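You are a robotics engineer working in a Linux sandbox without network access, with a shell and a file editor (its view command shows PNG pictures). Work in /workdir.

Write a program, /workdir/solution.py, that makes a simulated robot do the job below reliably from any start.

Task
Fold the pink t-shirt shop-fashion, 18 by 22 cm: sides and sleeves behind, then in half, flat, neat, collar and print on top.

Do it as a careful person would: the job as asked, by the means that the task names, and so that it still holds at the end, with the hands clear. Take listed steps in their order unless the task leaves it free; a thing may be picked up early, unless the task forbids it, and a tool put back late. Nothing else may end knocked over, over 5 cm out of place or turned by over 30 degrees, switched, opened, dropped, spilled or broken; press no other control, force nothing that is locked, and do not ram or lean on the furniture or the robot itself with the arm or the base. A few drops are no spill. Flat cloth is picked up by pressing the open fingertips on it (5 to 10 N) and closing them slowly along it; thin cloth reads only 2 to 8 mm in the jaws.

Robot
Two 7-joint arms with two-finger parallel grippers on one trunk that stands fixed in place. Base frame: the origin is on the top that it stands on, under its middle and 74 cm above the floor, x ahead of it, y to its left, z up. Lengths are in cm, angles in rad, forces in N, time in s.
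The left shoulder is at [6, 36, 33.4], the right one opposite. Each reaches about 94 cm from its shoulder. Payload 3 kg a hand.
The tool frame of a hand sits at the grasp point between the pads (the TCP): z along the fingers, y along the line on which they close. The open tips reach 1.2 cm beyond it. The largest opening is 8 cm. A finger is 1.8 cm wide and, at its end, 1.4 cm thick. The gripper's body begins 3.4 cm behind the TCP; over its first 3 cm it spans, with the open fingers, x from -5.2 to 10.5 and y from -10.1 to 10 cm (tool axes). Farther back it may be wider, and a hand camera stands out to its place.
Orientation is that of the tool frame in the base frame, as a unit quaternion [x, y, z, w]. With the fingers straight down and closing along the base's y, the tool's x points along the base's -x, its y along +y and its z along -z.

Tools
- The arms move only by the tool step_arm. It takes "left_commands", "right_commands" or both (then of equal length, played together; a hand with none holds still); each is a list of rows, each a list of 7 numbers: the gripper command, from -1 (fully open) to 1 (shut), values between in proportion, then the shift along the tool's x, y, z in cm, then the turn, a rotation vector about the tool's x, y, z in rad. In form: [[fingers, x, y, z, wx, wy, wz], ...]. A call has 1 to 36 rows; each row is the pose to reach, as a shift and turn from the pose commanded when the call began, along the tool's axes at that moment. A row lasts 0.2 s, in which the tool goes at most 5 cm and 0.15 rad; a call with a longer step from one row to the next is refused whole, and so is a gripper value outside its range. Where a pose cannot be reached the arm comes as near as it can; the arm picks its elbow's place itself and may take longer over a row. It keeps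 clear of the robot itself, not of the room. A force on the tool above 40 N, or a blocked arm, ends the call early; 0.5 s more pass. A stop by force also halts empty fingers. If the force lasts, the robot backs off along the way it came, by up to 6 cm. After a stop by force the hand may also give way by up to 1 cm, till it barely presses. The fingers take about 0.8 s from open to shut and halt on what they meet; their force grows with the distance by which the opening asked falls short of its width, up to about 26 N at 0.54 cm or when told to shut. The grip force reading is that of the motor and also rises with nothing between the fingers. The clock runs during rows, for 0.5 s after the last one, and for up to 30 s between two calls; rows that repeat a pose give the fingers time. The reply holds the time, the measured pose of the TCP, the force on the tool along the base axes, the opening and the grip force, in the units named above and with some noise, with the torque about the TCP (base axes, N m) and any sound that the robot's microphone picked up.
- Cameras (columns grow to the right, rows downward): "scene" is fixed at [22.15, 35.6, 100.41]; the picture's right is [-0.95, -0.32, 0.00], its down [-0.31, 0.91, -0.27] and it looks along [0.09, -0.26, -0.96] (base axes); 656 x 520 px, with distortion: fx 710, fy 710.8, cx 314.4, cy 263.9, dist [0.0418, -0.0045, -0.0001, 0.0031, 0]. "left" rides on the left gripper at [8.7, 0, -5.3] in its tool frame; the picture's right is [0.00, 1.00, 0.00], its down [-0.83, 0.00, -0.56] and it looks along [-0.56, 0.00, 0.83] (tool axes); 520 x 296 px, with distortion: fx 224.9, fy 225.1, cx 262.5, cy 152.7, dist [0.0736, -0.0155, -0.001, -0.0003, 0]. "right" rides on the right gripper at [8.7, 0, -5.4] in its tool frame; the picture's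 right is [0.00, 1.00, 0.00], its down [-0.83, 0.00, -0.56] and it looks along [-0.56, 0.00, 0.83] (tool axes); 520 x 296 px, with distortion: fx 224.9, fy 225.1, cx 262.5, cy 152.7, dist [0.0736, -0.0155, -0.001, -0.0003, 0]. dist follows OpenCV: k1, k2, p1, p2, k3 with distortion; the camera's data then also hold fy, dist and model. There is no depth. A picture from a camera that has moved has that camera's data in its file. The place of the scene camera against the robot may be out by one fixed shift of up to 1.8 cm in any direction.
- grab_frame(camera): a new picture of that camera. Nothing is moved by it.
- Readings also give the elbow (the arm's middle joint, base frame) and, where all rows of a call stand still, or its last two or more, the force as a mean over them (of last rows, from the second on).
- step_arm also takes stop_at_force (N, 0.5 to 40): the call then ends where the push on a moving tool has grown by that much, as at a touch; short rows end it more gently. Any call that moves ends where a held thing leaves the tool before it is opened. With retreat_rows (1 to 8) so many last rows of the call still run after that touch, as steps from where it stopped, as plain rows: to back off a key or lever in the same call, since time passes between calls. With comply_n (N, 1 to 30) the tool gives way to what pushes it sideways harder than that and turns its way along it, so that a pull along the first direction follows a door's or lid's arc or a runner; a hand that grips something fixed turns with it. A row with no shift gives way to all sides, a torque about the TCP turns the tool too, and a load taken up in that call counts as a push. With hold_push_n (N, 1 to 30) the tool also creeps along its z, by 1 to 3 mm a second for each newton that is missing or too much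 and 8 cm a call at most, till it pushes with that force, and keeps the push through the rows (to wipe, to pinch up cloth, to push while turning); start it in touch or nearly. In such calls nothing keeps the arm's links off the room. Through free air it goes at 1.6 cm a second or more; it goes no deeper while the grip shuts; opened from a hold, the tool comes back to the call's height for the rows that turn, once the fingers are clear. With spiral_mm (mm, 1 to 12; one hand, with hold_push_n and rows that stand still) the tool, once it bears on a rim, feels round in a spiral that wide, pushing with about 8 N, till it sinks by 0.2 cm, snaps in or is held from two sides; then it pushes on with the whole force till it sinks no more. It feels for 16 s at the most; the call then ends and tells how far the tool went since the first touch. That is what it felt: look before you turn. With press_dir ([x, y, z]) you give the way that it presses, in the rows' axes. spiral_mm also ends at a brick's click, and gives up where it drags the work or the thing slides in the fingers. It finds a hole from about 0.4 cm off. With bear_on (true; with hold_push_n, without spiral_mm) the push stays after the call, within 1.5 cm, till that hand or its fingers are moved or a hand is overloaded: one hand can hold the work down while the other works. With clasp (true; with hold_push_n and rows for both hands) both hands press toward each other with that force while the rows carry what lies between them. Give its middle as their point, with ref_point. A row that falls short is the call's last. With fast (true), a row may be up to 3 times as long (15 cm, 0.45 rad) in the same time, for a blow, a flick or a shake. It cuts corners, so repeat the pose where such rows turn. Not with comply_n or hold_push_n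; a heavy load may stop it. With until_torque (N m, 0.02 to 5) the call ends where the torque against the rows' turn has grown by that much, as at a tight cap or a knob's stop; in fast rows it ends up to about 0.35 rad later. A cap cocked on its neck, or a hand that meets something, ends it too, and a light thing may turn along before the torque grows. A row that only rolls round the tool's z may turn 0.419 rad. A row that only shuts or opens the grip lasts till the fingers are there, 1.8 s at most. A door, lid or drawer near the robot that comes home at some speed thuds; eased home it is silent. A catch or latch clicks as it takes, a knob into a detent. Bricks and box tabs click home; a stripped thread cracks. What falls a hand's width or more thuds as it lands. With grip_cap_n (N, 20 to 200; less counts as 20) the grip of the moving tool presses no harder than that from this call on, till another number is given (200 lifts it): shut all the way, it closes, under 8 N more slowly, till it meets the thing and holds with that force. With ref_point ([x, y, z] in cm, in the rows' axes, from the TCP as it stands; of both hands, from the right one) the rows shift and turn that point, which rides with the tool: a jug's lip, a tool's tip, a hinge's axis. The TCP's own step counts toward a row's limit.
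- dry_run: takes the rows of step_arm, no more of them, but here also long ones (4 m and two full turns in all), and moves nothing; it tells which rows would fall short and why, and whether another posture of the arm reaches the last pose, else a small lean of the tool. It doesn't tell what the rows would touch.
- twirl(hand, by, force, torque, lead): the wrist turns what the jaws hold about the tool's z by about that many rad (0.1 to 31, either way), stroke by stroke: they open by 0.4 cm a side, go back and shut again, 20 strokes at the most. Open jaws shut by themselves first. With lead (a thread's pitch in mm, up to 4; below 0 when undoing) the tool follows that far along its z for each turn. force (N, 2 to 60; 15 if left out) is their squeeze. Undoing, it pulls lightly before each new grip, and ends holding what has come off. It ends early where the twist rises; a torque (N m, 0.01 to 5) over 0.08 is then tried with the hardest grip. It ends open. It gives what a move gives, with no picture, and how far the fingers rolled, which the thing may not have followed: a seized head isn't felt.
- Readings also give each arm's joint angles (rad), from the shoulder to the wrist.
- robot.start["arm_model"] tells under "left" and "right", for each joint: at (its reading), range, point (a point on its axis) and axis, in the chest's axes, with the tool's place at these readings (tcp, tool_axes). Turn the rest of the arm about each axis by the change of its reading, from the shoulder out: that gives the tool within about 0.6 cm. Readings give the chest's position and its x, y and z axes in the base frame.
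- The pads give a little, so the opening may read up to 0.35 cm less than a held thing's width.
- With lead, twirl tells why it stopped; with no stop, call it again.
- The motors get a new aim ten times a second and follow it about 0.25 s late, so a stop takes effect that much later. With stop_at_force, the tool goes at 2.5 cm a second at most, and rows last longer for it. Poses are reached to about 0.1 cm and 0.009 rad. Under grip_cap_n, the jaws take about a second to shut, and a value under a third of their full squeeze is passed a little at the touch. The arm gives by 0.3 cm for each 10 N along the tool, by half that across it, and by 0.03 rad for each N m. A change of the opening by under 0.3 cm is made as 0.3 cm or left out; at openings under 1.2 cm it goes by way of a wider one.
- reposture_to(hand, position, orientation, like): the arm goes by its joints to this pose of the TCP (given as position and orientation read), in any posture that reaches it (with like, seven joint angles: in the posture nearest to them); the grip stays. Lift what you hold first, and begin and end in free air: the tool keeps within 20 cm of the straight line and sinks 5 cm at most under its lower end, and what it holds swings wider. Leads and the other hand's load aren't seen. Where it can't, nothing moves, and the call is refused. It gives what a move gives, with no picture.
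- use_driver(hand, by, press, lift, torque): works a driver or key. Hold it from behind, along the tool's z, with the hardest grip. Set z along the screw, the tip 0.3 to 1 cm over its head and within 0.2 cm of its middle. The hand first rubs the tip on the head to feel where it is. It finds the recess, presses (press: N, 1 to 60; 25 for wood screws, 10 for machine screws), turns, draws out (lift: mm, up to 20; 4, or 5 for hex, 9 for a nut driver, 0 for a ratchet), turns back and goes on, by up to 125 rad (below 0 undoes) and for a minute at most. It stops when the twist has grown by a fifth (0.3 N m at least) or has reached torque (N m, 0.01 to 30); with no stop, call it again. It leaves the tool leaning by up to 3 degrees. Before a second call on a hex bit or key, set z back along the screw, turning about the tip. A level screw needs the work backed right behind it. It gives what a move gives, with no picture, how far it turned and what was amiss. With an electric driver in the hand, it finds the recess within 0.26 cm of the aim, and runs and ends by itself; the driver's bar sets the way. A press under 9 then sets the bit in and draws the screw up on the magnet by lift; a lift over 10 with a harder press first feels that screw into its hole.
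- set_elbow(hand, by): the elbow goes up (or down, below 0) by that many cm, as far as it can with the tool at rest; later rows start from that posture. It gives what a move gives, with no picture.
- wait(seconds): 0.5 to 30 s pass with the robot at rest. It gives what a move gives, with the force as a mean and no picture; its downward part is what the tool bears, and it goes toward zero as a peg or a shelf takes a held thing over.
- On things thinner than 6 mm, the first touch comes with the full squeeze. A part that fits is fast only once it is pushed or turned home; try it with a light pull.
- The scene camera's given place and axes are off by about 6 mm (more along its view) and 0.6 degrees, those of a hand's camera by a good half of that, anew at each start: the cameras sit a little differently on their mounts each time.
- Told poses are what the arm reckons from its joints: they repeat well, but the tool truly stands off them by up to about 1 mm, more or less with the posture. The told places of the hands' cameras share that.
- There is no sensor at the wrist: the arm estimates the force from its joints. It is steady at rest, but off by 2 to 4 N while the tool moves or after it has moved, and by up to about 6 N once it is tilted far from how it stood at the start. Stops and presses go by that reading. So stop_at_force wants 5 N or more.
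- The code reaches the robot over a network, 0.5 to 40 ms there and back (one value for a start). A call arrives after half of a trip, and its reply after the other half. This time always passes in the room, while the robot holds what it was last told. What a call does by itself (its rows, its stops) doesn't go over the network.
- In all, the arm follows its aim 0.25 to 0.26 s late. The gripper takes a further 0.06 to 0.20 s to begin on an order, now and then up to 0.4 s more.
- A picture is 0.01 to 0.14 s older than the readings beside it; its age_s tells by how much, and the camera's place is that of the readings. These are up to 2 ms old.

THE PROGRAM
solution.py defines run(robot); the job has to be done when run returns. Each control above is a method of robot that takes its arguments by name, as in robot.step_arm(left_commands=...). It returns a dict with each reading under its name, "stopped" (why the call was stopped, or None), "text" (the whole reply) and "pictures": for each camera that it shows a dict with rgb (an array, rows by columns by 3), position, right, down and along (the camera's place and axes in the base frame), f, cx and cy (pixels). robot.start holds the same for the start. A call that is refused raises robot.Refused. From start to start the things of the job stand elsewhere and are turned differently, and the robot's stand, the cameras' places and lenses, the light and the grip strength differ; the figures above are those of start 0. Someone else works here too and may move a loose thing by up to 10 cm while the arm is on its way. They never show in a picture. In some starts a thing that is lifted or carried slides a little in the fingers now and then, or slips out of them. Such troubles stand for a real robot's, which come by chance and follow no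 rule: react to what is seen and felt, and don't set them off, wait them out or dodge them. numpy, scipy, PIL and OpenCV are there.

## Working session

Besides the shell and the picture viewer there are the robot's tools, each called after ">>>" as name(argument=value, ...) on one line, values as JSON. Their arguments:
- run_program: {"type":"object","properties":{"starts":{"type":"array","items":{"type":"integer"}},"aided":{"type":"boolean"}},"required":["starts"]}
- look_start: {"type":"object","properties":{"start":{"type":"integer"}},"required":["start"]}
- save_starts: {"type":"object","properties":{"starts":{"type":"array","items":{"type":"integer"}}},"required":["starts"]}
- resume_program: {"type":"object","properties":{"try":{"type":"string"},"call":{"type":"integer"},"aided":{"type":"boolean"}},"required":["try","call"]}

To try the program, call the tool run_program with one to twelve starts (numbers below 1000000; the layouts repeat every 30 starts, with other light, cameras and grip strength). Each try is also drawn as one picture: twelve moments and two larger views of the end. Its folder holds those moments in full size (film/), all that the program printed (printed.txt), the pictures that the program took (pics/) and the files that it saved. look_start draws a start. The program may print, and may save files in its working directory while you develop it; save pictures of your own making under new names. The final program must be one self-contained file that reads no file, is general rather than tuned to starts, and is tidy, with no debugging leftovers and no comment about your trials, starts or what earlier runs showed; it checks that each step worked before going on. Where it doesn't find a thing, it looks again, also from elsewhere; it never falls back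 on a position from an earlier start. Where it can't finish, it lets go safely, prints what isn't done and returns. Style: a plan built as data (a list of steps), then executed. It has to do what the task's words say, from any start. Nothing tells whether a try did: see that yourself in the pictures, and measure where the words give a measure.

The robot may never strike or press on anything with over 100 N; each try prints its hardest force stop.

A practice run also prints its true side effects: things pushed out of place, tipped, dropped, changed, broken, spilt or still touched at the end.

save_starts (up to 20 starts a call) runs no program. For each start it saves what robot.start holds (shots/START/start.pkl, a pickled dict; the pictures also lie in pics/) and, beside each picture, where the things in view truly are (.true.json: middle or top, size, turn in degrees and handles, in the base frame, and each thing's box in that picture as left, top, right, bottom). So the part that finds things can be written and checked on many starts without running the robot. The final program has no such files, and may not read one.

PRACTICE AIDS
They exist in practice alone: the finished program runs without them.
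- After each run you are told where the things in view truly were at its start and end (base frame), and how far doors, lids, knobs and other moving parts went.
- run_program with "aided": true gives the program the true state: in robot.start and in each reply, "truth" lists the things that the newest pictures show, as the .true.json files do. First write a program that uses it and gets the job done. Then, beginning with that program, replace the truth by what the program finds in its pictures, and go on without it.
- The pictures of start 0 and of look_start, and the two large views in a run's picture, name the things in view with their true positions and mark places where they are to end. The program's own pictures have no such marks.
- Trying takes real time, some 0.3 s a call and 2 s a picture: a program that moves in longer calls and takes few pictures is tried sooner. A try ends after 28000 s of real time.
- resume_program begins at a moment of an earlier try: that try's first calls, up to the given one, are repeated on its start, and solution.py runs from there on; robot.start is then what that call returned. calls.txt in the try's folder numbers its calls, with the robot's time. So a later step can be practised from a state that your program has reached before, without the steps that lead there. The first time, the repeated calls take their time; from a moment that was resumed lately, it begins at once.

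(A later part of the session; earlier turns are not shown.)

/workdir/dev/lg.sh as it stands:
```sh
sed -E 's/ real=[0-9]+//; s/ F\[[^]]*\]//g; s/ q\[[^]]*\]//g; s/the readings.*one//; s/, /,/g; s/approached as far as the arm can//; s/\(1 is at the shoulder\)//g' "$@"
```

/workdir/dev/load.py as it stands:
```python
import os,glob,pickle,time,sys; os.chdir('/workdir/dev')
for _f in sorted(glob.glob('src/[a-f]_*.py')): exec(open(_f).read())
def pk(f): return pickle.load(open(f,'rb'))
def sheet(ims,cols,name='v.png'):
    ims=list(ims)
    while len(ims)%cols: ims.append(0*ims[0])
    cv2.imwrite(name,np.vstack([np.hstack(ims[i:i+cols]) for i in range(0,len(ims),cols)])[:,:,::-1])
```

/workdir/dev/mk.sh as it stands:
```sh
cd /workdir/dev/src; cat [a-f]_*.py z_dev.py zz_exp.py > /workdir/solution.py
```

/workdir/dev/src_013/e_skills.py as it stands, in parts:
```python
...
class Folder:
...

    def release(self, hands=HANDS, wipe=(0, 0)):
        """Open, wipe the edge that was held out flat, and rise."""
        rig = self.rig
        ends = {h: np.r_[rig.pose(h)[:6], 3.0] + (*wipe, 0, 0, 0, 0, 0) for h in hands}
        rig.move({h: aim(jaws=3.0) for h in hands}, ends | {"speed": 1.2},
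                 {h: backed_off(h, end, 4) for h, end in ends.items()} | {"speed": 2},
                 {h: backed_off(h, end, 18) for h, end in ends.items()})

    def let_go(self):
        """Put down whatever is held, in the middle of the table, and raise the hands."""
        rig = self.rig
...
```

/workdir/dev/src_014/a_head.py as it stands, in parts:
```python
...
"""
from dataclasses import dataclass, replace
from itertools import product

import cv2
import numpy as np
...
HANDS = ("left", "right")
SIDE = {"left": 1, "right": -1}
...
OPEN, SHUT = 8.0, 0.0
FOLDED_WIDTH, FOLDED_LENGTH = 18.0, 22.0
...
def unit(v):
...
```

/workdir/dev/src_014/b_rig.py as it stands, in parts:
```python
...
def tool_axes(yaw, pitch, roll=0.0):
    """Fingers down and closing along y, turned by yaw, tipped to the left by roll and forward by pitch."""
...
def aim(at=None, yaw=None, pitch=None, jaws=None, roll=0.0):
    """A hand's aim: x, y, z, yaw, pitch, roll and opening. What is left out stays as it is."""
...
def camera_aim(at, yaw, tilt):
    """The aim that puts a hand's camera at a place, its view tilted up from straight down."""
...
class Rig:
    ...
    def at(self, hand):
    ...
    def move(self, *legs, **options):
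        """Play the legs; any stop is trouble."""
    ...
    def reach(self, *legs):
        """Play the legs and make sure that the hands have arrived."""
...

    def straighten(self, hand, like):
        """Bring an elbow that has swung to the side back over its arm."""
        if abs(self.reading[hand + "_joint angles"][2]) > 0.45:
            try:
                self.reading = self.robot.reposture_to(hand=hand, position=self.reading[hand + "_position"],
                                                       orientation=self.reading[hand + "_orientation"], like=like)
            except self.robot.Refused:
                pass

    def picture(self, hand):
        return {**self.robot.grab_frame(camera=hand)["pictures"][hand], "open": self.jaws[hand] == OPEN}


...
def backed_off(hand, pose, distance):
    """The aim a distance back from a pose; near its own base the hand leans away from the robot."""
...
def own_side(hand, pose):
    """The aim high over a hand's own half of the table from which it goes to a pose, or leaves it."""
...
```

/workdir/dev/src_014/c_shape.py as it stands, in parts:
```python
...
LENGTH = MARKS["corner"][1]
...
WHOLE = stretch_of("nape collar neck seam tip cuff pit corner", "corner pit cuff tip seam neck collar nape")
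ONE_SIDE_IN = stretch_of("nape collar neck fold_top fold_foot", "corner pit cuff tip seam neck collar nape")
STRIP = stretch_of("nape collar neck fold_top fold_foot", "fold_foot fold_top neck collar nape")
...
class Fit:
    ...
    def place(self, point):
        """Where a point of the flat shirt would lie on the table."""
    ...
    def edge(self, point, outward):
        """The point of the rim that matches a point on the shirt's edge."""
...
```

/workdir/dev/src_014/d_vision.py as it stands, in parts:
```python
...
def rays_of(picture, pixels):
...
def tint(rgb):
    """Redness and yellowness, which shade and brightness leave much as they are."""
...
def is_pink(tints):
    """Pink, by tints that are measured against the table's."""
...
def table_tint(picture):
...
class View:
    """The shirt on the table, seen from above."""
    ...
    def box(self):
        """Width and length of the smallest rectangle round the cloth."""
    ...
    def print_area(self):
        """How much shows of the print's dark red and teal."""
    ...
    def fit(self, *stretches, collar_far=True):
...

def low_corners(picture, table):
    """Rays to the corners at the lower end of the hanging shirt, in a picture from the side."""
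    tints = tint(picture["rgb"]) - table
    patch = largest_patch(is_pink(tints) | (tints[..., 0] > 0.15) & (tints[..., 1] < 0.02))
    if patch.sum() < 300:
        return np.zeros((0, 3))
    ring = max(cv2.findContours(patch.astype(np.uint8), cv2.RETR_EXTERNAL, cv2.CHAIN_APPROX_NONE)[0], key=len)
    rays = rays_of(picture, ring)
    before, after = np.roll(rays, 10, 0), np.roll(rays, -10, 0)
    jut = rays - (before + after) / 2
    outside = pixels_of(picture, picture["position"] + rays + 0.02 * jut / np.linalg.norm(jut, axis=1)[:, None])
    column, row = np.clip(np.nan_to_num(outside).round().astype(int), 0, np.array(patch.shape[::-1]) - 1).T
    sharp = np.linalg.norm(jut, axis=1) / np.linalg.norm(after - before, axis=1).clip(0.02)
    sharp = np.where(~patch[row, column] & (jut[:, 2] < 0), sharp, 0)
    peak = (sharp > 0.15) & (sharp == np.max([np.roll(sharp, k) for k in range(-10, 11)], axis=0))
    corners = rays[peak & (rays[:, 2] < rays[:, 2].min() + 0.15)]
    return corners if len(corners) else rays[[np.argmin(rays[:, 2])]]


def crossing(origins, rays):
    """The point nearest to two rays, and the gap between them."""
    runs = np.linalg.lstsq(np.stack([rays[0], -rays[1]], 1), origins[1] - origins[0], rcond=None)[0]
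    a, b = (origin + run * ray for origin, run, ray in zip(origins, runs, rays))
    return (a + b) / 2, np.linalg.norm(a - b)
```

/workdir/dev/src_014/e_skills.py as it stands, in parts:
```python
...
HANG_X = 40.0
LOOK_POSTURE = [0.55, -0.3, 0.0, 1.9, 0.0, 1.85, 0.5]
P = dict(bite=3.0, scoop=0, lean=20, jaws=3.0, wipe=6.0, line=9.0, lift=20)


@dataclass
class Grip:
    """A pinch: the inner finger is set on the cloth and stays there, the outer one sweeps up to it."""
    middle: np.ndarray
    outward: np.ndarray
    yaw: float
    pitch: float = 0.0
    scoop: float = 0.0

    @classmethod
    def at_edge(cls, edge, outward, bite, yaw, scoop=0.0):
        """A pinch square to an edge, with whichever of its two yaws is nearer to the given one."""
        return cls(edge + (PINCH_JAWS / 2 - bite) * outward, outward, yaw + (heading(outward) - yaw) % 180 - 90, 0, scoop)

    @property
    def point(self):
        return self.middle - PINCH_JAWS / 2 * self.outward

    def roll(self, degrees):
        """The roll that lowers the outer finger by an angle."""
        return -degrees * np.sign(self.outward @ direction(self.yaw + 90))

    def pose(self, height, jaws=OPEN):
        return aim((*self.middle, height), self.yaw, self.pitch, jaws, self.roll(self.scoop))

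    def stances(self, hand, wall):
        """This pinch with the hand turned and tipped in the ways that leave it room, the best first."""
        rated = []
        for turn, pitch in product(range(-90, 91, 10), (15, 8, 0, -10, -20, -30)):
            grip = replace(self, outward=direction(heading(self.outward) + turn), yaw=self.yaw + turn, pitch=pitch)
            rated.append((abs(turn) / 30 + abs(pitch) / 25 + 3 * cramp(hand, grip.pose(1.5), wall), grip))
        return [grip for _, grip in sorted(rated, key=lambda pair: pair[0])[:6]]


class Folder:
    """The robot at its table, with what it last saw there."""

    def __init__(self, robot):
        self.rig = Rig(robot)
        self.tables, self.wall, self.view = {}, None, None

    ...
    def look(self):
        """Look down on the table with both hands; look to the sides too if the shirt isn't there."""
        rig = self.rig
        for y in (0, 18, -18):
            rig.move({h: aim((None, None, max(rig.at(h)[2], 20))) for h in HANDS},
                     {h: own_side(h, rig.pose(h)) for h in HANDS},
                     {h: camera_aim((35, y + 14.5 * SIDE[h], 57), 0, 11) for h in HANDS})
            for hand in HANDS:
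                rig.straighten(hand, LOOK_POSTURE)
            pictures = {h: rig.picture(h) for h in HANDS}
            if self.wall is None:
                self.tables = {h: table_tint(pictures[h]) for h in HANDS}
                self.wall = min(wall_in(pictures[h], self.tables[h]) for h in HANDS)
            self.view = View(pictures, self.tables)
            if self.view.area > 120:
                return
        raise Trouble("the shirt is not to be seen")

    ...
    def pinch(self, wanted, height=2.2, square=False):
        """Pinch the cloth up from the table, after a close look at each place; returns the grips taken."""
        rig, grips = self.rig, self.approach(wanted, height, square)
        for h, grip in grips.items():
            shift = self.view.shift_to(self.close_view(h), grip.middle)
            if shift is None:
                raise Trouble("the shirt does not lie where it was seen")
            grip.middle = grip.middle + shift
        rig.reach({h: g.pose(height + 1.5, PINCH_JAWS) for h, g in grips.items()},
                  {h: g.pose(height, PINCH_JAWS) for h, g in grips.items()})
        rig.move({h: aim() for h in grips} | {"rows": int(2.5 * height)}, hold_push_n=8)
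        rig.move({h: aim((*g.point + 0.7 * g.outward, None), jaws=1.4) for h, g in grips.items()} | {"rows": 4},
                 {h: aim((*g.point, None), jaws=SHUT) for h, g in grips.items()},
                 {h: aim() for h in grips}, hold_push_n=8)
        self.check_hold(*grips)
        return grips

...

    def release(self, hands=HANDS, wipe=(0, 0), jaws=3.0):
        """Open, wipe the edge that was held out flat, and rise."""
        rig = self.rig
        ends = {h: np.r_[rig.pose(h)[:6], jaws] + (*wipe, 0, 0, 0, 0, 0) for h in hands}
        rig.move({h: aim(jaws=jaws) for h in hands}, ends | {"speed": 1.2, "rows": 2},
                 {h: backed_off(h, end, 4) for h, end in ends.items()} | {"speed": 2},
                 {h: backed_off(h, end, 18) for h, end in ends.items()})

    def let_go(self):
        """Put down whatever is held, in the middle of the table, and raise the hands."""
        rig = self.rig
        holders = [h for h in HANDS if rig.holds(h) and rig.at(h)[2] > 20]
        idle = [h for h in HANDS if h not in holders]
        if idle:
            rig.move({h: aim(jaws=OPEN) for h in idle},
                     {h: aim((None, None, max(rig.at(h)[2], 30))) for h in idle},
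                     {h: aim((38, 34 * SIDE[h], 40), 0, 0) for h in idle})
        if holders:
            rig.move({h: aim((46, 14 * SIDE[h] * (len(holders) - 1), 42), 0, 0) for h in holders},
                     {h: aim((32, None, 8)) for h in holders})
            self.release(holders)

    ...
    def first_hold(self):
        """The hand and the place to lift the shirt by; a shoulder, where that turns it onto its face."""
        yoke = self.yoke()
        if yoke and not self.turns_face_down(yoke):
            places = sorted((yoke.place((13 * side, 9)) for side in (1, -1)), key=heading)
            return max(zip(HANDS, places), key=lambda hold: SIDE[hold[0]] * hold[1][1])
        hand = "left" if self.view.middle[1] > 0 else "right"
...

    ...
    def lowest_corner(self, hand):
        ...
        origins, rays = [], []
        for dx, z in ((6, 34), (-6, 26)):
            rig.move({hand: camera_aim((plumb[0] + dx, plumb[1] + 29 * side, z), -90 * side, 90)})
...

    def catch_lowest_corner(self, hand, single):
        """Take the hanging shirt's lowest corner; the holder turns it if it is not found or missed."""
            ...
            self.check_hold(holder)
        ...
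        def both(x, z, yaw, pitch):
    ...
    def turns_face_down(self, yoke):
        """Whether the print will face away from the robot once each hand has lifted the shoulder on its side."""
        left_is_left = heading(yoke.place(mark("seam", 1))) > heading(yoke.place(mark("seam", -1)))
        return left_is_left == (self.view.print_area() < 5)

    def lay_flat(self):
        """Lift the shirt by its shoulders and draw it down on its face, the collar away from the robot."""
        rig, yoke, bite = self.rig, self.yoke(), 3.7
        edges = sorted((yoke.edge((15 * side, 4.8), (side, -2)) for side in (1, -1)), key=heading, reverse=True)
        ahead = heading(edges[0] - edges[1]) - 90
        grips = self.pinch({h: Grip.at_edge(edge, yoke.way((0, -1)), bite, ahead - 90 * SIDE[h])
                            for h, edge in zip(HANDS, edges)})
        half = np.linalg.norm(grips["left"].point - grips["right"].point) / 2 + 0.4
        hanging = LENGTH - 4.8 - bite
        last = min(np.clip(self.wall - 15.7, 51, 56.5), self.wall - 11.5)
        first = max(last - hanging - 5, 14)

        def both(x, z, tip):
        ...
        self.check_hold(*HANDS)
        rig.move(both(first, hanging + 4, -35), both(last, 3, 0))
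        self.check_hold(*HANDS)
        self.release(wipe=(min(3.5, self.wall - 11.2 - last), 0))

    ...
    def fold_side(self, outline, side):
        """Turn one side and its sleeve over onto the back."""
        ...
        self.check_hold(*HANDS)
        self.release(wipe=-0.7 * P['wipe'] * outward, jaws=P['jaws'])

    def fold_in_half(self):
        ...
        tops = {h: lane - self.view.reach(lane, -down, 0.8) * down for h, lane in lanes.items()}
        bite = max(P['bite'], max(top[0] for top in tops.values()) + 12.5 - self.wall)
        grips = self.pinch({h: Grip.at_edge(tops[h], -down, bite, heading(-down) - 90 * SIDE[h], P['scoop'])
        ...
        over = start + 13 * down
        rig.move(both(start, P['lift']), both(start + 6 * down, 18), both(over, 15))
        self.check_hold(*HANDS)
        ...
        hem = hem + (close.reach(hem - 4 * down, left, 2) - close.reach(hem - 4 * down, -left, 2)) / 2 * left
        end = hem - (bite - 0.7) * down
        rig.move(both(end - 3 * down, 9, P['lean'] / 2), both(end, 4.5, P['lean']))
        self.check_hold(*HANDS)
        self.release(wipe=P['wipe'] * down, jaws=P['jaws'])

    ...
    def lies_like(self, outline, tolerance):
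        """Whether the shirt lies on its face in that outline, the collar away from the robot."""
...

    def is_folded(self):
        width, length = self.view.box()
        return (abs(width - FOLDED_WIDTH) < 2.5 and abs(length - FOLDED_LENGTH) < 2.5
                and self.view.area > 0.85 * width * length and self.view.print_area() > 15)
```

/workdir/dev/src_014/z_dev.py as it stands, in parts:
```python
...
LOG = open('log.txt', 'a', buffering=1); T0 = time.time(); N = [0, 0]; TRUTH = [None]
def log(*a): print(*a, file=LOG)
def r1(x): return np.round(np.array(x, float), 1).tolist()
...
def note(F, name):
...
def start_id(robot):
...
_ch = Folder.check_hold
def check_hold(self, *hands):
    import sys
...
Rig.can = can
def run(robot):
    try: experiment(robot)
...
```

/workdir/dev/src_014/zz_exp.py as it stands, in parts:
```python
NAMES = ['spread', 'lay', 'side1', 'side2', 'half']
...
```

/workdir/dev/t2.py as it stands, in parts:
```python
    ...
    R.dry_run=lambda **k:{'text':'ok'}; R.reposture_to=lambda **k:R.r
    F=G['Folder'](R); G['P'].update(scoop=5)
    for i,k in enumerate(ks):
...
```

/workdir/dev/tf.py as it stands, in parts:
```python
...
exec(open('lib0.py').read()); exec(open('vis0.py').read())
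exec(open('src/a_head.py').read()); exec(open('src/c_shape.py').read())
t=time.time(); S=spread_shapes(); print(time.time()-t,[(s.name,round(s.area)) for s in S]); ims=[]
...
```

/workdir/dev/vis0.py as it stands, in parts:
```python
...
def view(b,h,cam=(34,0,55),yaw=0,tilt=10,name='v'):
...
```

View /workdir/dev/v.png

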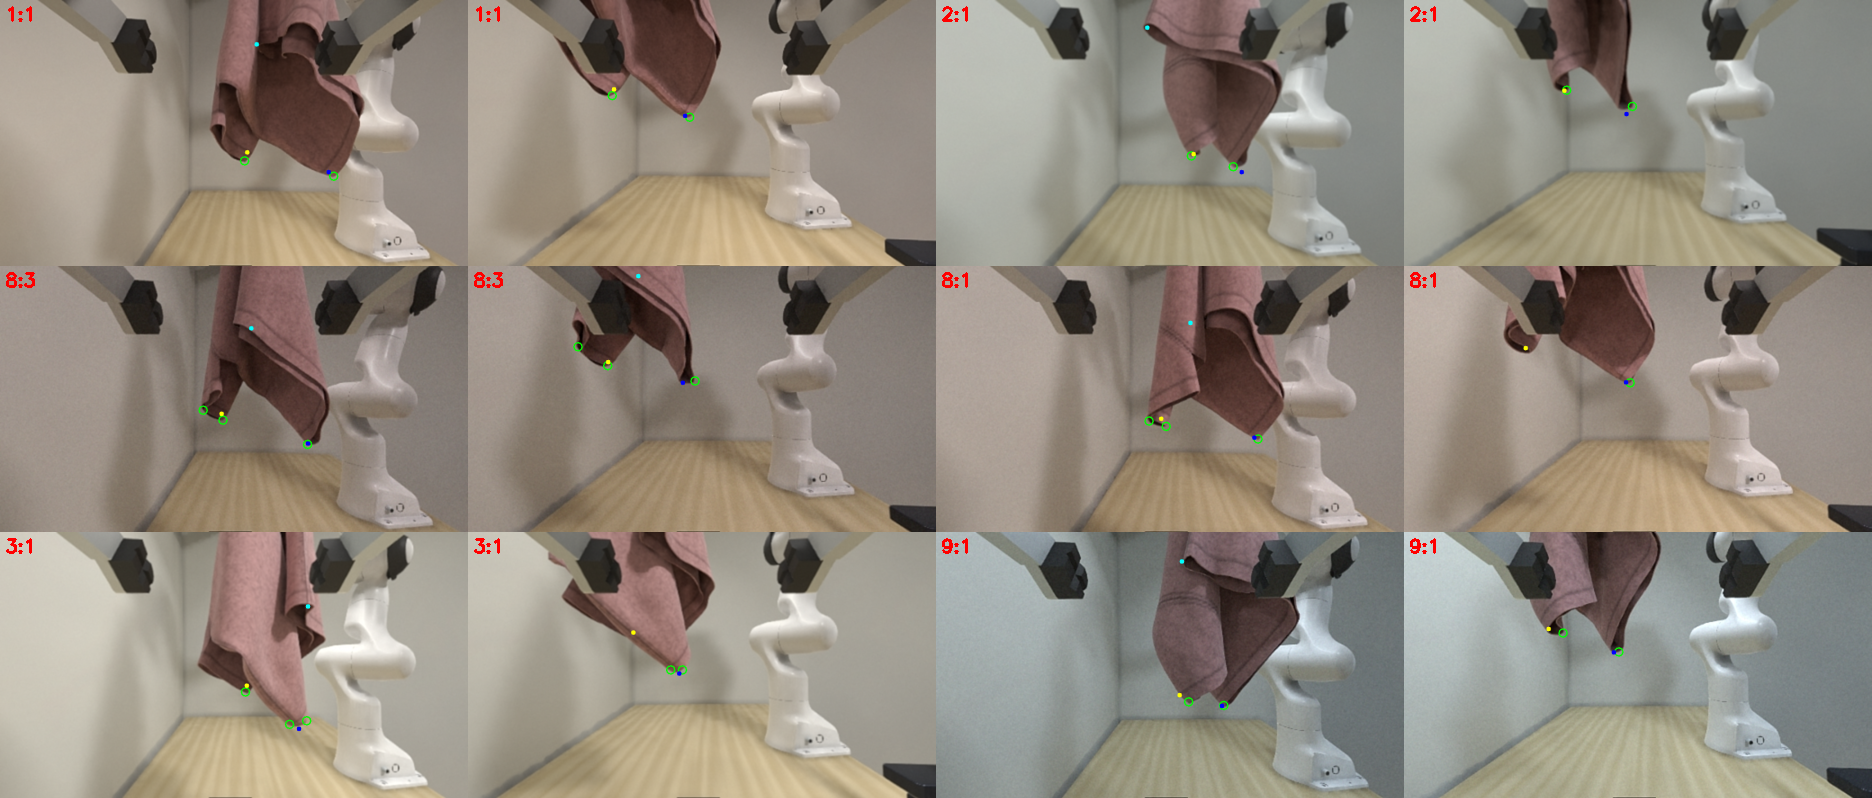

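```bash
cd /workdir/dev; cat > t6.py <<'EOF'
exec(open('/workdir/dev/load.py').read())
def tips(picture, table, win=14, band=.015):
    tints = tint(picture["rgb"]) - table
    pink = is_pink(tints) | (tints[..., 0] > 0.15) & (tints[..., 1] < 0.02)
    pink = cv2.morphologyEx(pink.astype(np.uint8), cv2.MORPH_OPEN, np.ones((3, 3), np.uint8))
    found=[]
    for ring in cv2.findContours(pink, cv2.RETR_EXTERNAL, cv2.CHAIN_APPROX_NONE)[0]:
        if cv2.contourArea(ring)<250: continue
        rays = rays_of(picture, ring)
        near = np.stack([np.roll(rays, k, 0) for k in range(-win, win+1)], 1)
        for i in np.flatnonzero(near[..., 2].argmin(1) == win):
            found.append(unit(near[i][near[i, :, 2] < rays[i, 2] + band].mean(0)))
    return sorted(found,key=lambda r:r[2])
cases=[]
for d in sorted(glob.glob('../runs/01[234]_start*')):
    T={}
    for f in sorted(glob.glob(d+'/snap_*_look.pkl'))[:2]:
        x=pk(f); x.pop('truth'); (h,p),=x.items(); T[h]=table_tint(p)
    fs=sorted(glob.glob(d+'/snap_*_lowest_corner.pkl'))
    for k in range(len(fs)//2):
        P2=[]
        for f in fs[2*k:2*k+2]:
            x=pk(f); t=x.pop('truth'); (h,p),=x.items(); P2.append((p,t))
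        if all(t for p,t in P2): cases.append((d[8:]+':'+str(k),T[h],P2))
def ev(name,fn):
    E=[];bad=[];none=0
    for n,T,P2 in cases:
        c=fn(T,[p for p,t in P2]); t=np.array(P2[1][1]['own_corners']); lo=t[t[:,2].argmin()]
        if c is None: none+=1; continue
        e=np.abs(c-lo); E.append(e)
        if np.linalg.norm(e)>5: bad.append(n)
    E=np.array(E); print(name,len(E),'none',none,'med',np.median(E,0).round(2),'p80',np.percentile(E,80,axis=0).round(2),'bad',len(bad),*bad)
def old(T,ps):
    o=[np.array(p['position']) for p in ps]; r=[low_corners(p,T) for p in ps]
    c=[(p[2]+2*g,p) for p,g in (crossing(o,(a,b)) for a in r[0] for b in r[1]) if g<1.2 and np.linalg.norm(p[:2]-(40,0))<15 and 12<p[2]<55]
    return min(c,key=lambda c:c[0])[1] if c else None
def new(G,f=tips,**k):
  def fn(T,ps):
    o=[np.array(p['position']) for p in ps]; r=[sorted(f(p,T,**k),key=lambda r:r[2]) for p in ps]
    c=[(p[2]+2*g,p) for p,g in (crossing(o,(a,b)) for a in r[0] for b in r[1] if b[2]<r[1][0][2]+.03) if g<G and np.linalg.norm(p[:2]-(40,0))<15 and 12<p[2]<55]
    return min(c,key=lambda c:c[0])[1] if c else None
  return fn
ev('old',old); ev('oldtips',new(2,low_corners)); ev('new1.2',new(1.2)); ev('new2',new(2)); ev('new2b',new(2,band=.03)); ev('new2c',new(2,band=.006))
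mv=np.array([np.abs(np.array(P2[0][1]['own_corners'])-P2[1][1]['own_corners'])[np.array(P2[1][1]['own_corners'])[:,2].argmin()] for n,T,P2 in cases]); print('motion',np.median(mv,0),np.percentile(mv,85,axis=0))
EOF
python t6.py
```

```text
old 75 none 0 med [0.92 1.11 0.36] p80 [1.82 3.41 0.79] bad 17 013_start1:0 013_start1:1 013_start11:1 013_start2:1 013_start2:2 013_start3:1 013_start9:1 014_start0:0 014_start0:2 014_start0:3 014_start0:4 014_start0:5 014_start0:6 014_start1:1 014_start1:3 014_start2:1 014_start8:3
oldtips 75 none 0 med [0.83 1.   0.29] p80 [1.44 2.69 0.71] bad 11 013_start1:1 013_start11:1 013_start3:1 014_start0:0 014_start0:2 014_start0:3 014_start0:4 014_start0:5 014_start0:6 014_start1:1 014_start1:3
new1.2 70 none 5 med [0.6  0.86 0.34] p80 [1.09 1.85 0.6 ] bad 8 013_start12:1 014_start0:0 014_start0:2 014_start0:3 014_start0:4 014_start0:5 014_start0:6 014_start4:1
new2 73 none 2 med [0.61 0.92 0.33] p80 [1.2  1.89 0.6 ] bad 10 013_start12:1 013_start3:1 014_start0:0 014_start0:2 014_start0:3 014_start0:4 014_start0:5 014_start0:6 014_start1:1 014_start4:1
new2b 74 none 1 med [0.63 1.11 0.4 ] p80 [1.23 2.07 0.71] bad 12 013_start11:1 013_start12:1 013_start3:1 014_start0:0 014_start0:2 014_start0:3 014_start0:4 014_start0:5 014_start0:6 014_start1:1 014_start10:1 014_start4:1
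new2c 73 none 2 med [0.55 1.02 0.31] p80 [1.06 2.07 0.54] bad 10 013_start12:1 013_start3:1 014_start0:0 014_start0:2 014_start0:3 014_start0:4 014_start0:5 014_start0:6 014_start1:1 014_start4:1
motion [0.2 0.2 0. ] [0.89 1.29 0.1 ]
```

```bash
cd /workdir/dev; BOX=12,64,-30,30 python zt.py 4 7.5 014 5:1 5:2 7:1 7:2 1:2 1:3 8:3 8:4; sh lg.sh ../runs/014_start8/log.txt | tail -11 | cut -c1-150
```

```text
can True ('l',[47.4,19.5,2.2,-3.4,0.0]) ('r',[17.8,16.9,2.2,-3.4,0.0])
[approach] t=160.8   | l [47.4,20.4,13.1,-3.6,-0.1,-4.9] o8.0 g0.1 | r [17.6,17.6,13.1,-3.3,-0.3,-4.9] o8.0 g0.0
shift [47.4,19.5] [0.25 0.  ]
shift [17.8,16.9] [0.25 0.  ]
[pinch] t=162.3   | l [47.7,19.5,2.2,-3.4,-0.4,-4.8] o3.8 g0.1 | r [18.1,16.9,2.2,-3.3,0.2,-5.2] o3.78 g0.0
[pinch] t=163.9   | l [47.7,19.4,1.5,-3.4,0.0,-5.0] o3.77 g0.0 | r [18.1,16.8,1.5,-3.2,0.2,-4.6] o3.74 g0.0
[pinch] t=165.6   | l [47.6,17.6,1.4,-3.4,-0.1,-4.9] o0.7 g11.8 | r [18.0,15.1,1.4,-3.0,0.2,-5.0] o0.57 g4.4
[fold_side] t=168.2   | l [46.5,1.9,3.0,-3.3,-0.3,-4.9] o0.69 g10.9 | r [17.4,7.8,2.6,-3.1,0.3,-5.2] o0.35 g24.4
[release] t=171.2   | l [46.3,-0.8,21.0,-3.3,-0.2,-4.9] o1.5 g0.0 | r [17.1,5.2,20.5,-3.1,0.3,-5.2] o1.55 g0.0
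[look] t=174.4   | l [40.9,14.6,48.7,-0.1,-23.0,-0.2] o8.0 g0.0 | r [40.8,-14.6,48.7,-0.3,-23.0,-0.1] o8.0 g0.0
LOOK side1 area 881 box [28.4,43.9] print 0.0 wall 66.5 fits [1.88,5.76,2.29,1.72] ('TRUE',[27.7,41.7],[[15.0,-12.4,1.1],[17.5,-0.8,1.5],[46.6,0.2,3.3
```

View /workdir/dev/v.png

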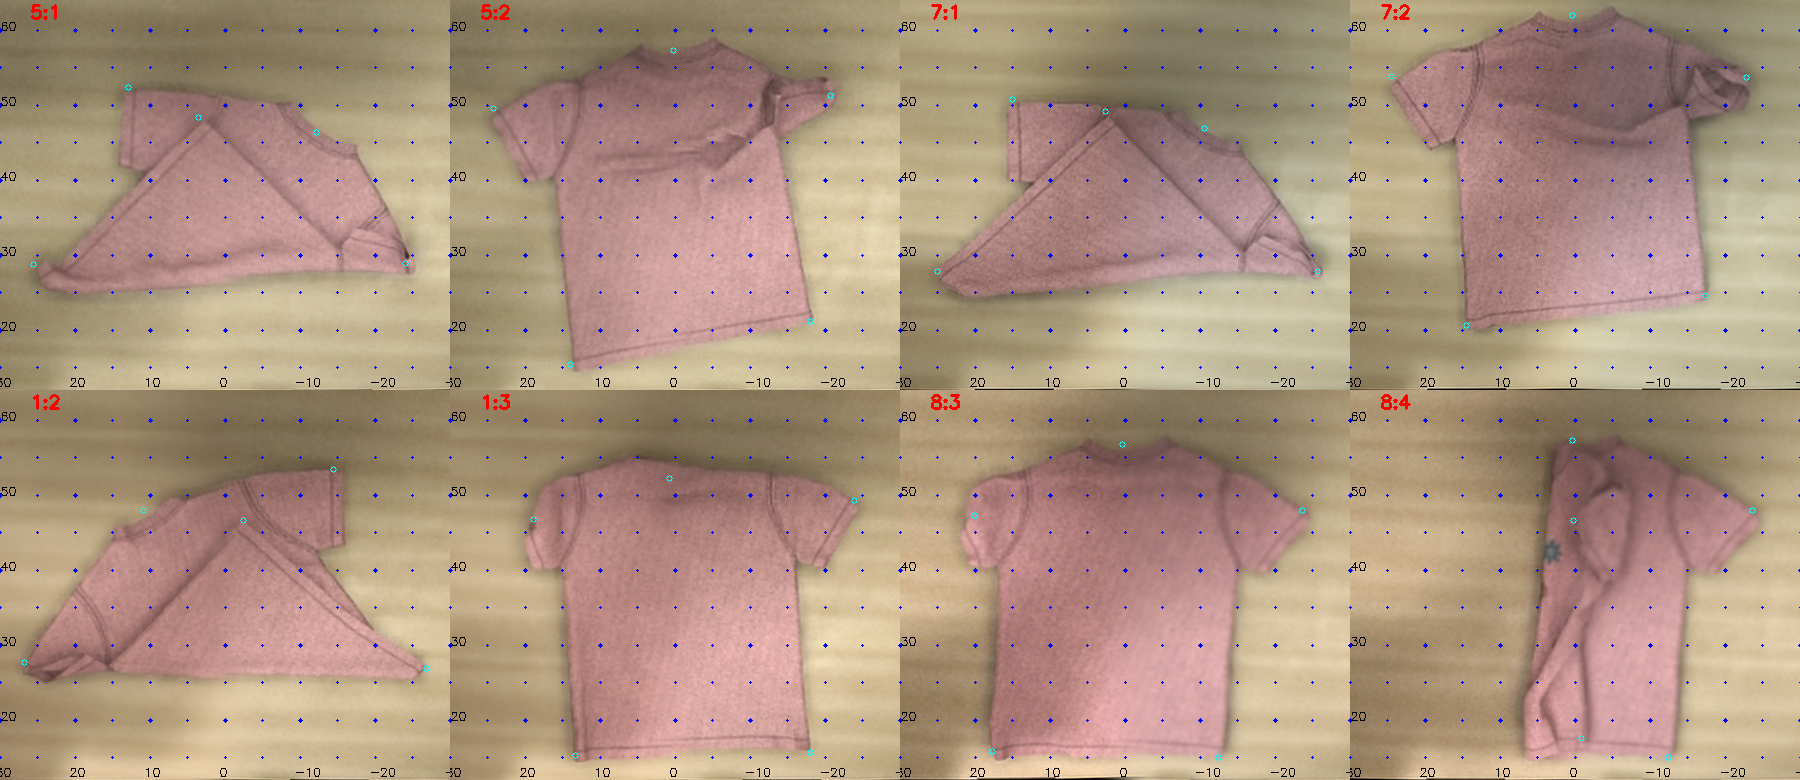

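```bash
cd /workdir/dev && cat > ed.py <<'EOF'
def sub(f, a, b):
    s = open('/workdir/dev/src/'+f).read(); assert s.count(a) == 1, (f, a, s.count(a)); open('/workdir/dev/src/'+f, 'w').write(s.replace(a, b))
def cut(f, a, b, new):
    s = open('/workdir/dev/src/'+f).read(); i = s.index(a); j = s.index(b, i) if b else len(s); open('/workdir/dev/src/'+f, 'w').write(s[:i] + new + s[j:])
EOF
python - <<'EOF'
from ed import *
cut('d_vision.py', "def low_corners(", "def crossing(", '''def low_tips(picture, table):
    """Rays to the tips that hang down from the shirt in a picture from the side, the lowest first."""
    tints = tint(picture["rgb"]) - table
    pink = is_pink(tints) | (tints[..., 0] > 0.15) & (tints[..., 1] < 0.02)
    pink = cv2.morphologyEx(pink.astype(np.uint8), cv2.MORPH_OPEN, np.ones((3, 3), np.uint8))
    tips, span = [], 14
    for ring in cv2.findContours(pink, cv2.RETR_EXTERNAL, cv2.CHAIN_APPROX_NONE)[0]:
        if cv2.contourArea(ring) > 250:
            rays = rays_of(picture, ring)
            around = np.stack([np.roll(rays, k, 0) for k in range(-span, span + 1)], 1)
            for near in around[around[..., 2].argmin(1) == span]:
                tips.append(unit(near[near[:, 2] < near[span, 2] + 0.012].mean(0)))
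    return sorted(tips, key=lambda ray: ray[2])


''')
cut('b_rig.py', "    def straighten(", "    def picture(", '''    def straighten(self, hand, pose, like):
        """Go to a pose by the joints if the arm is stuck short of it or its elbow has swung aside."""
        if np.linalg.norm(self.at(hand) - pose[:3]) > 1.0 or abs(self.reading[hand + "_joint angles"][2]) > 0.45:
            turn = Rotation.from_matrix(tool_axes(*pose[3:6])).as_quat()
            with suppress(self.robot.Refused):
                self.reading = self.robot.reposture_to(hand=hand, position=pose[:3].tolist(),
                                                       orientation=turn.tolist(), like=like)
                self.yaw[hand] = pose[3]

''')
sub('a_head.py', "from dataclasses import", "from collections import Counter\nfrom contextlib import suppress\nfrom dataclasses import")
sub('e_skills.py', "LOOK_POSTURE = [0.55, -0.3, 0.0, 1.9, 0.0, 1.85, 0.5]", "LOOK_POSTURE = {h: [-0.55 * SIDE[h], -0.3, 0.0, 1.9, 0.0, 1.85, -0.5 * SIDE[h]] for h in HANDS}")
sub('e_skills.py', "P = dict(bite=3.0, scoop=0, lean=20, jaws=3.0, wipe=6.0, line=9.0, lift=20)", "P = dict(u=15, lay_bite=2.6, steep=0, bite=3.0, half_bite=3.0, scoop=5, lean=35, line=8.7)")
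cut('e_skills.py', "        for y in (0, 18, -18):", "            if self.wall is None", '''        for y in (0, 18, -18):
            poses = {h: camera_aim((35, y + 14.5 * SIDE[h], 57), 0, 11) for h in HANDS}
            rig.move({h: aim((None, None, max(rig.at(h)[2], 20))) for h in HANDS},
                     {h: own_side(h, rig.pose(h)) for h in HANDS}, poses)
            for hand in HANDS:
                rig.straighten(hand, poses[hand], LOOK_POSTURE[hand])
            rig.reach(poses) if any(rig.jaws[h] != OPEN for h in HANDS) else None
            pictures = self.pictures = {h: rig.picture(h) for h in HANDS}
''')
sub('e_skills.py', "            rig.reach(poses) if any(rig.jaws[h] != OPEN for h in HANDS) else None\n", "            rig.reach(poses)\n")
sub('e_skills.py', "self.tables, self.wall, self.view = {}, None, None", "self.tables, self.wall, self.pictures, self.view = {}, None, {}, None")
cut('e_skills.py', "        rig.move({h: aim() for h in grips} | {\"rows\": int", "    def check_hold", '''        self.press(grips)
        closed = {h: aim((*g.point, None), jaws=SHUT) for h, g in grips.items()}
        try:
            rig.move({h: aim((*g.point + 0.7 * g.outward, None), jaws=1.4) for h, g in grips.items()} | {"rows": 4},
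                     closed, closed, hold_push_n=7)
        except Trouble:
            rig.move({h: aim((None, None, rig.at(h)[2] + 0.2), jaws=SHUT) for h in grips} | {"rows": 4})
        self.check_hold(*grips)
        return grips

    def press(self, hands):
        """Sink until the fingertips bear on the cloth."""
        for _ in range(5):
            before = {h: self.rig.at(h)[2] for h in hands}
            self.rig.move({h: aim() for h in hands} | {"rows": 5}, hold_push_n=8)
            if all(self.rig.at(h)[2] < 1.62 or self.rig.at(h)[2] > before[h] - 0.15 for h in hands):
                return

''')
cut('e_skills.py', "    def release(", "    def let_go", '''    def release(self, hands=HANDS, wipe=(0, 0)):
        """Open, wipe the edge that was held out flat, and rise."""
        rig = self.rig
        ends = {h: np.r_[rig.pose(h)[:6], 3.5] + (*wipe, 0, 0, 0, 0, 0) for h in hands}
        upright = {h: end * (1, 1, 1, 1, 1, 0, 1) for h, end in ends.items()}
        rig.move({h: aim(jaws=3.5) for h in hands}, ends | {"speed": 1.2},
                 {h: end + (0, 0, 4, 0, 0, 0, 0) for h, end in ends.items()} | {"speed": 2},
                 {h: backed_off(h, end, 18) for h, end in upright.items()})

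''')
sub('e_skills.py', '''        """The hand and the place to lift the shirt by; a shoulder, where that turns it onto its face."""
        yoke = self.yoke()
        if yoke and not self.turns_face_down(yoke):
            places = sorted((yoke.place((13 * side, 9)) for side in (1, -1)), key=heading)
''', '''        """The hand and the place to lift the shirt by; if they show, the shoulder that brings it face down."""
        yoke = self.yoke()
        if yoke:
            places = sorted((yoke.place((13 * side, 9)) for side in (1, -1)), key=heading,
                            reverse=self.turns_face_down(yoke))
''')
sub('e_skills.py', "return left_is_left == (self.view.print_area() < 5)", "return bool(left_is_left == (self.view.print_area() < 5))")
cut('e_skills.py', "        for dx, z in ((6, 34)", "    def catch_lowest", '''        for dx, z, rest in ((6, 34, 8), (-6, 26, 0)):
            pose = {hand: camera_aim((plumb[0] + dx, plumb[1] + 29 * side, z), -90 * side, 90)}
            rig.move(pose, pose | {"rows": rest})
            picture = rig.picture(hand)
            origins.append(np.array(picture["position"]))
            rays.append(low_tips(picture, self.tables[hand]))
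        crossings = [crossing(origins, (a, b)) for a in rays[0] for b in rays[1] if b[2] < rays[1][0][2] + 0.03]
        corners = [(p[2] + 2 * gap, p) for p, gap in crossings
                   if gap < 1.3 and np.linalg.norm((p - plumb)[:2]) < 15 and 12 < p[2] < plumb[2] - 18]
        return min(corners, key=lambda c: c[0])[1] if corners else None

''')
sub('e_skills.py', "self.yoke(), 3.7\n", "self.yoke(), P['lay_bite']\n")
sub('e_skills.py', "yoke.edge((15 * side, 4.8), (side, -2))", "yoke.edge((P['u'] * side, (P['u'] - 5.4) / 2), (side, -2))")
sub('e_skills.py', "bite, ahead - 90 * SIDE[h])\n", "bite, ahead - 90 * SIDE[h], P['scoop'])\n")
sub('e_skills.py', '''        hanging = LENGTH - 4.8 - bite
        last = min(np.clip(self.wall - 15.7, 51, 56.5), self.wall - 11.5)
''', '''        stub = (P['u'] - 5.4) / 2 + bite
        hanging, last = LENGTH - stub, min(np.clip(self.wall - 7.2, 59.5, 65) - stub, self.wall - 11.5)
''')
sub('e_skills.py', '''        rig.move(both(first, hanging + 4, -35), both(last, 3, 0))
''', '''        landing = [both(last - 1.5, 10, 0), both(last - 2.5, 4, 0) | {"speed": 3}] if P['steep'] else []
        rig.move(both(first, hanging + 4, -35), *landing, both(last, 3, 0))
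''')
sub('e_skills.py', "wipe=(min(3.5, self.wall", "wipe=(min(3, self.wall")
sub('e_skills.py', "self.release(wipe=-0.7 * P['wipe'] * outward, jaws=P['jaws'])", "self.release(wipe=-2 * outward)")
sub('e_skills.py', "bite = max(P['bite'], max(", "bite = max(P['half_bite'], max(")
sub('e_skills.py', '''        rig.move(both(start, P['lift']), both(start + 6 * down, 18), both(over, 15))''', '''        lift = np.clip(34 - 0.7 * fit.place((0, LENGTH))[0], 19, 24)
        rig.move(both(start, lift), both(start + 6 * down, 18), both(over, 15))''')
sub('e_skills.py', '''        end = hem - (bite - 0.7) * down
        rig.move(both(end - 3 * down, 9, P['lean'] / 2), both(end, 4.5, P['lean']))''', '''        end = hem - (bite - 1.2) * down
        lean = np.clip(4 * (end[0] - 17), 0, P['lean'])
        rig.move(both(end - 3 * down, 9, lean / 2), both(end, 4.5, lean))''')
sub('e_skills.py', "self.release(wipe=P['wipe'] * down, jaws=P['jaws'])", "self.release(wipe=3 * down)")
cut('e_skills.py', "    def is_folded(", None, '''    def is_folded(self):
        packet = View(self.pictures, self.tables, 2.0)
        width, length = packet.box()
        return (abs(width - FOLDED_WIDTH) < 2.5 and abs(length - FOLDED_LENGTH) < 2.5
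                and packet.area > 0.85 * width * length and packet.print_area() > 15)
''')
cut('f_plan.py', "@dataclass", None, '''@dataclass
class Step:
    name: str
    act: Callable
    worked: Callable
    tries: int = 3


PLAN = [
    Step("spread the shirt out", Folder.spread, Folder.is_spread),
    Step("lay it flat on its face", Folder.lay_flat, lambda f: f.lies_like(WHOLE, 1.3)),
    Step("fold the left side behind", lambda f: f.fold_side(WHOLE, 1), lambda f: f.lies_like(ONE_SIDE_IN, 1.4)),
    Step("fold the right side behind", lambda f: f.fold_side(ONE_SIDE_IN, -1), lambda f: f.lies_like(STRIP, 1.2)),
    Step("fold it in half", Folder.fold_in_half, Folder.is_folded),
]
MOST_STEPS = 45


def attempt(folder, step=None):
    """Try a step, and end with empty hands and a new view of the shirt; False if there is none to be had."""
    troubled = False
    for _ in range(4):
        try:
            if troubled:
                folder.let_go()
            elif step:
                step.act(folder)
            folder.look()
            return True
        except Trouble as why:
            print(f"{step.name if step else 'look for the shirt'}: {why}")
            troubled = True
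    return False


def run(robot):
    """Work through the plan; after each step, go on from the last one whose result is there to be seen."""
    folder, done, failures = Folder(robot), 0, Counter()
    seen = attempt(folder)
    for _ in range(MOST_STEPS):
        if not seen or done == len(PLAN):
            break
        tried, step = done, PLAN[done]
        seen = attempt(folder, step)
        done = next((k + 1 for k in range(tried, -1, -1) if seen and PLAN[k].worked(folder)), 0)
        if done <= tried:
            failures[tried] += 1
            if failures[tried] % step.tries == 0:
                done = 0
    print("Not done: " + ", ".join(step.name for step in PLAN[done:]) if PLAN[done:] else "The shirt is folded.")
''')
sub('a_head.py', "from itertools import product\n", "from itertools import product\nfrom typing import Callable\n")
cut('z_dev.py', "def run(robot):", None, '''NAMES = dict(zip([s.name for s in PLAN], ['spread', 'lay', 'side1', 'side2', 'half'])); HIST = []; CAP = [1e9]; KEEP = []
class Cap(Exception): pass
def portrait(F):
    m = F.view.middle; rig = F.rig; view, pictures = F.view, F.pictures
    rig.move({'right': aim((40, -34, 40), 0, 0), 'left': camera_aim((max(m[0], 34), m[1] + 17, 26), -90, 38)})
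    cv2.imwrite(f'end_{N[1]:02d}.png', rig.picture('left')['rgb'][:, :, ::-1])
    rig.move({'left': aim((38, 22, 40), 0, 0)})
_print = print
def print(*a):
    log('TROUBLE' if ': ' in a[0] else 'SAY', *a)
    if ': ' in a[0]: HIST.append('!')
_attempt = attempt
def attempt(folder, step=None):
    KEEP[:] = [folder]; t = folder.rig.reading['time_s']
    if t > CAP[0] or step is PLAN[0] and t > CAP[0] - 110: raise Cap
    ok = _attempt(folder, step); name = NAMES[step.name] if step else 'start'
    if ok: note(folder, name)
    if step: HIST.append(name)
    if ok and name == 'half' and folder.view.area < 560:
        pv = View(folder.pictures, folder.tables, 2.0); log('PACKET', r1(pv.box()), round(pv.area / np.prod(pv.box()), 3), round(pv.print_area(), 1)); portrait(folder)
    return ok
_run = run
def run(robot):
    try:
        before(robot)
        try: _run(robot)
        except Cap: HIST.append('CAP')
        after(robot, KEEP[0])
    except Exception as e: log('CRASH', traceback.format_exc()); _print('CRASH', repr(e)[:80])
    _print(*HIST)
''')
open('src/zz_exp.py', 'w').write('''

def before(robot):
    n = start_id(robot); CAP[0] = 250
    P.update(zip(('u', 'lay_bite'), ((15, 2.4), (14, 2.8), (16.5, 2.4))[n % 3]), steep=n // 3 % 2, half_bite=(3.0, 3.5)[n % 2]); log('PARAMS', n, P)
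def after(robot, F):
    if start_id(robot) > 2: return
    rig = F.rig
    rig.move({'right': aim((F.wall - 16, -32, 30), 90, 0, 3.8)}, {'right': aim((F.wall - 12, -32, 6))})
    try: rig.move({'right': aim((F.wall - 2, -32, 6)), 'speed': .3}, stop_at_force=10)
    except Trouble as e: pass
    log('PROBE', F.wall, rig.at('right')); rig.move({'right': aim((F.wall - 16, -32, 25))})
''')
EOF
sed -i "s/F=G\['Folder'\](R); G\['P'\].update(scoop=5)/F=G['Folder'](R)/" t2.py; sh mk.sh; : > log.txt; python t2.py; rm -f snap_* hold_* top_*
```

```text
Traceback (most recent call last):
  File "/workdir/dev/t2.py", line 11, in <module>
    F.look(); G['note'](F,'x'); print(st,i,[bool(s.worked(F)) for s in G['PLAN']])
    ~~~~~~^^
  File "<string>", line 500, in look
  File "<string>", line 853, in move
  File "<string>", line 844, in log
TypeError: print() got an unexpected keyword argument 'file'
```

```bash
cd /workdir/dev && python - <<'EOF'
from ed import *
sub('z_dev.py', "def log(*a): print(*a, file=LOG)", "_print = print\ndef log(*a): _print(*a, file=LOG)")
sub('z_dev.py', "_print = print\ndef print(", "def print(")
EOF
sh mk.sh; : > log.txt; python t2.py; rm -f snap_* hold_* top_*
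cat > sm.sh <<'EOF'
# sm.sh run [starts]: summary of looks
r=$1; shift; S="$@"; [ -z "$S" ] && S=$(ls -d /workdir/runs/${r}_start* | sed 's/.*start//' | sort -n)
for s in $S; do echo "== $s"; grep -h "^LOOK\|^TROUBLE\|^PROBE\|^PACKET\|^CRASH" /workdir/runs/${r}_start$s/log.txt | grep -v "LOOK start" | sed -E "s/, /,/g; s/wall [0-9.]+ //; s/\('TRUE',(\[[^]]*\]),\[\[.*\]\],\[[^]]*\],/ /; s/^LOOK //; s/area /A/; s/box //; s/print /p/; s/fits //; s/TROUBLE [^:]*:/ !/; s/\(the readings.*//" | cut -c1-110; done
EOF
```

```text
5 0 [True, False, False, False, False]
5 1 [True, True, False, False, False]
5 2 [False, False, True, False, False]
5 3 [False, False, False, True, False]
5 4 [False, False, False, False, True]
11 0 [True, False, False, False, False]
11 1 [True, True, False, False, False]
11 2 [False, False, True, False, False]
11 3 [False, False, False, True, False]
11 4 [False, False, False, False, True]
```

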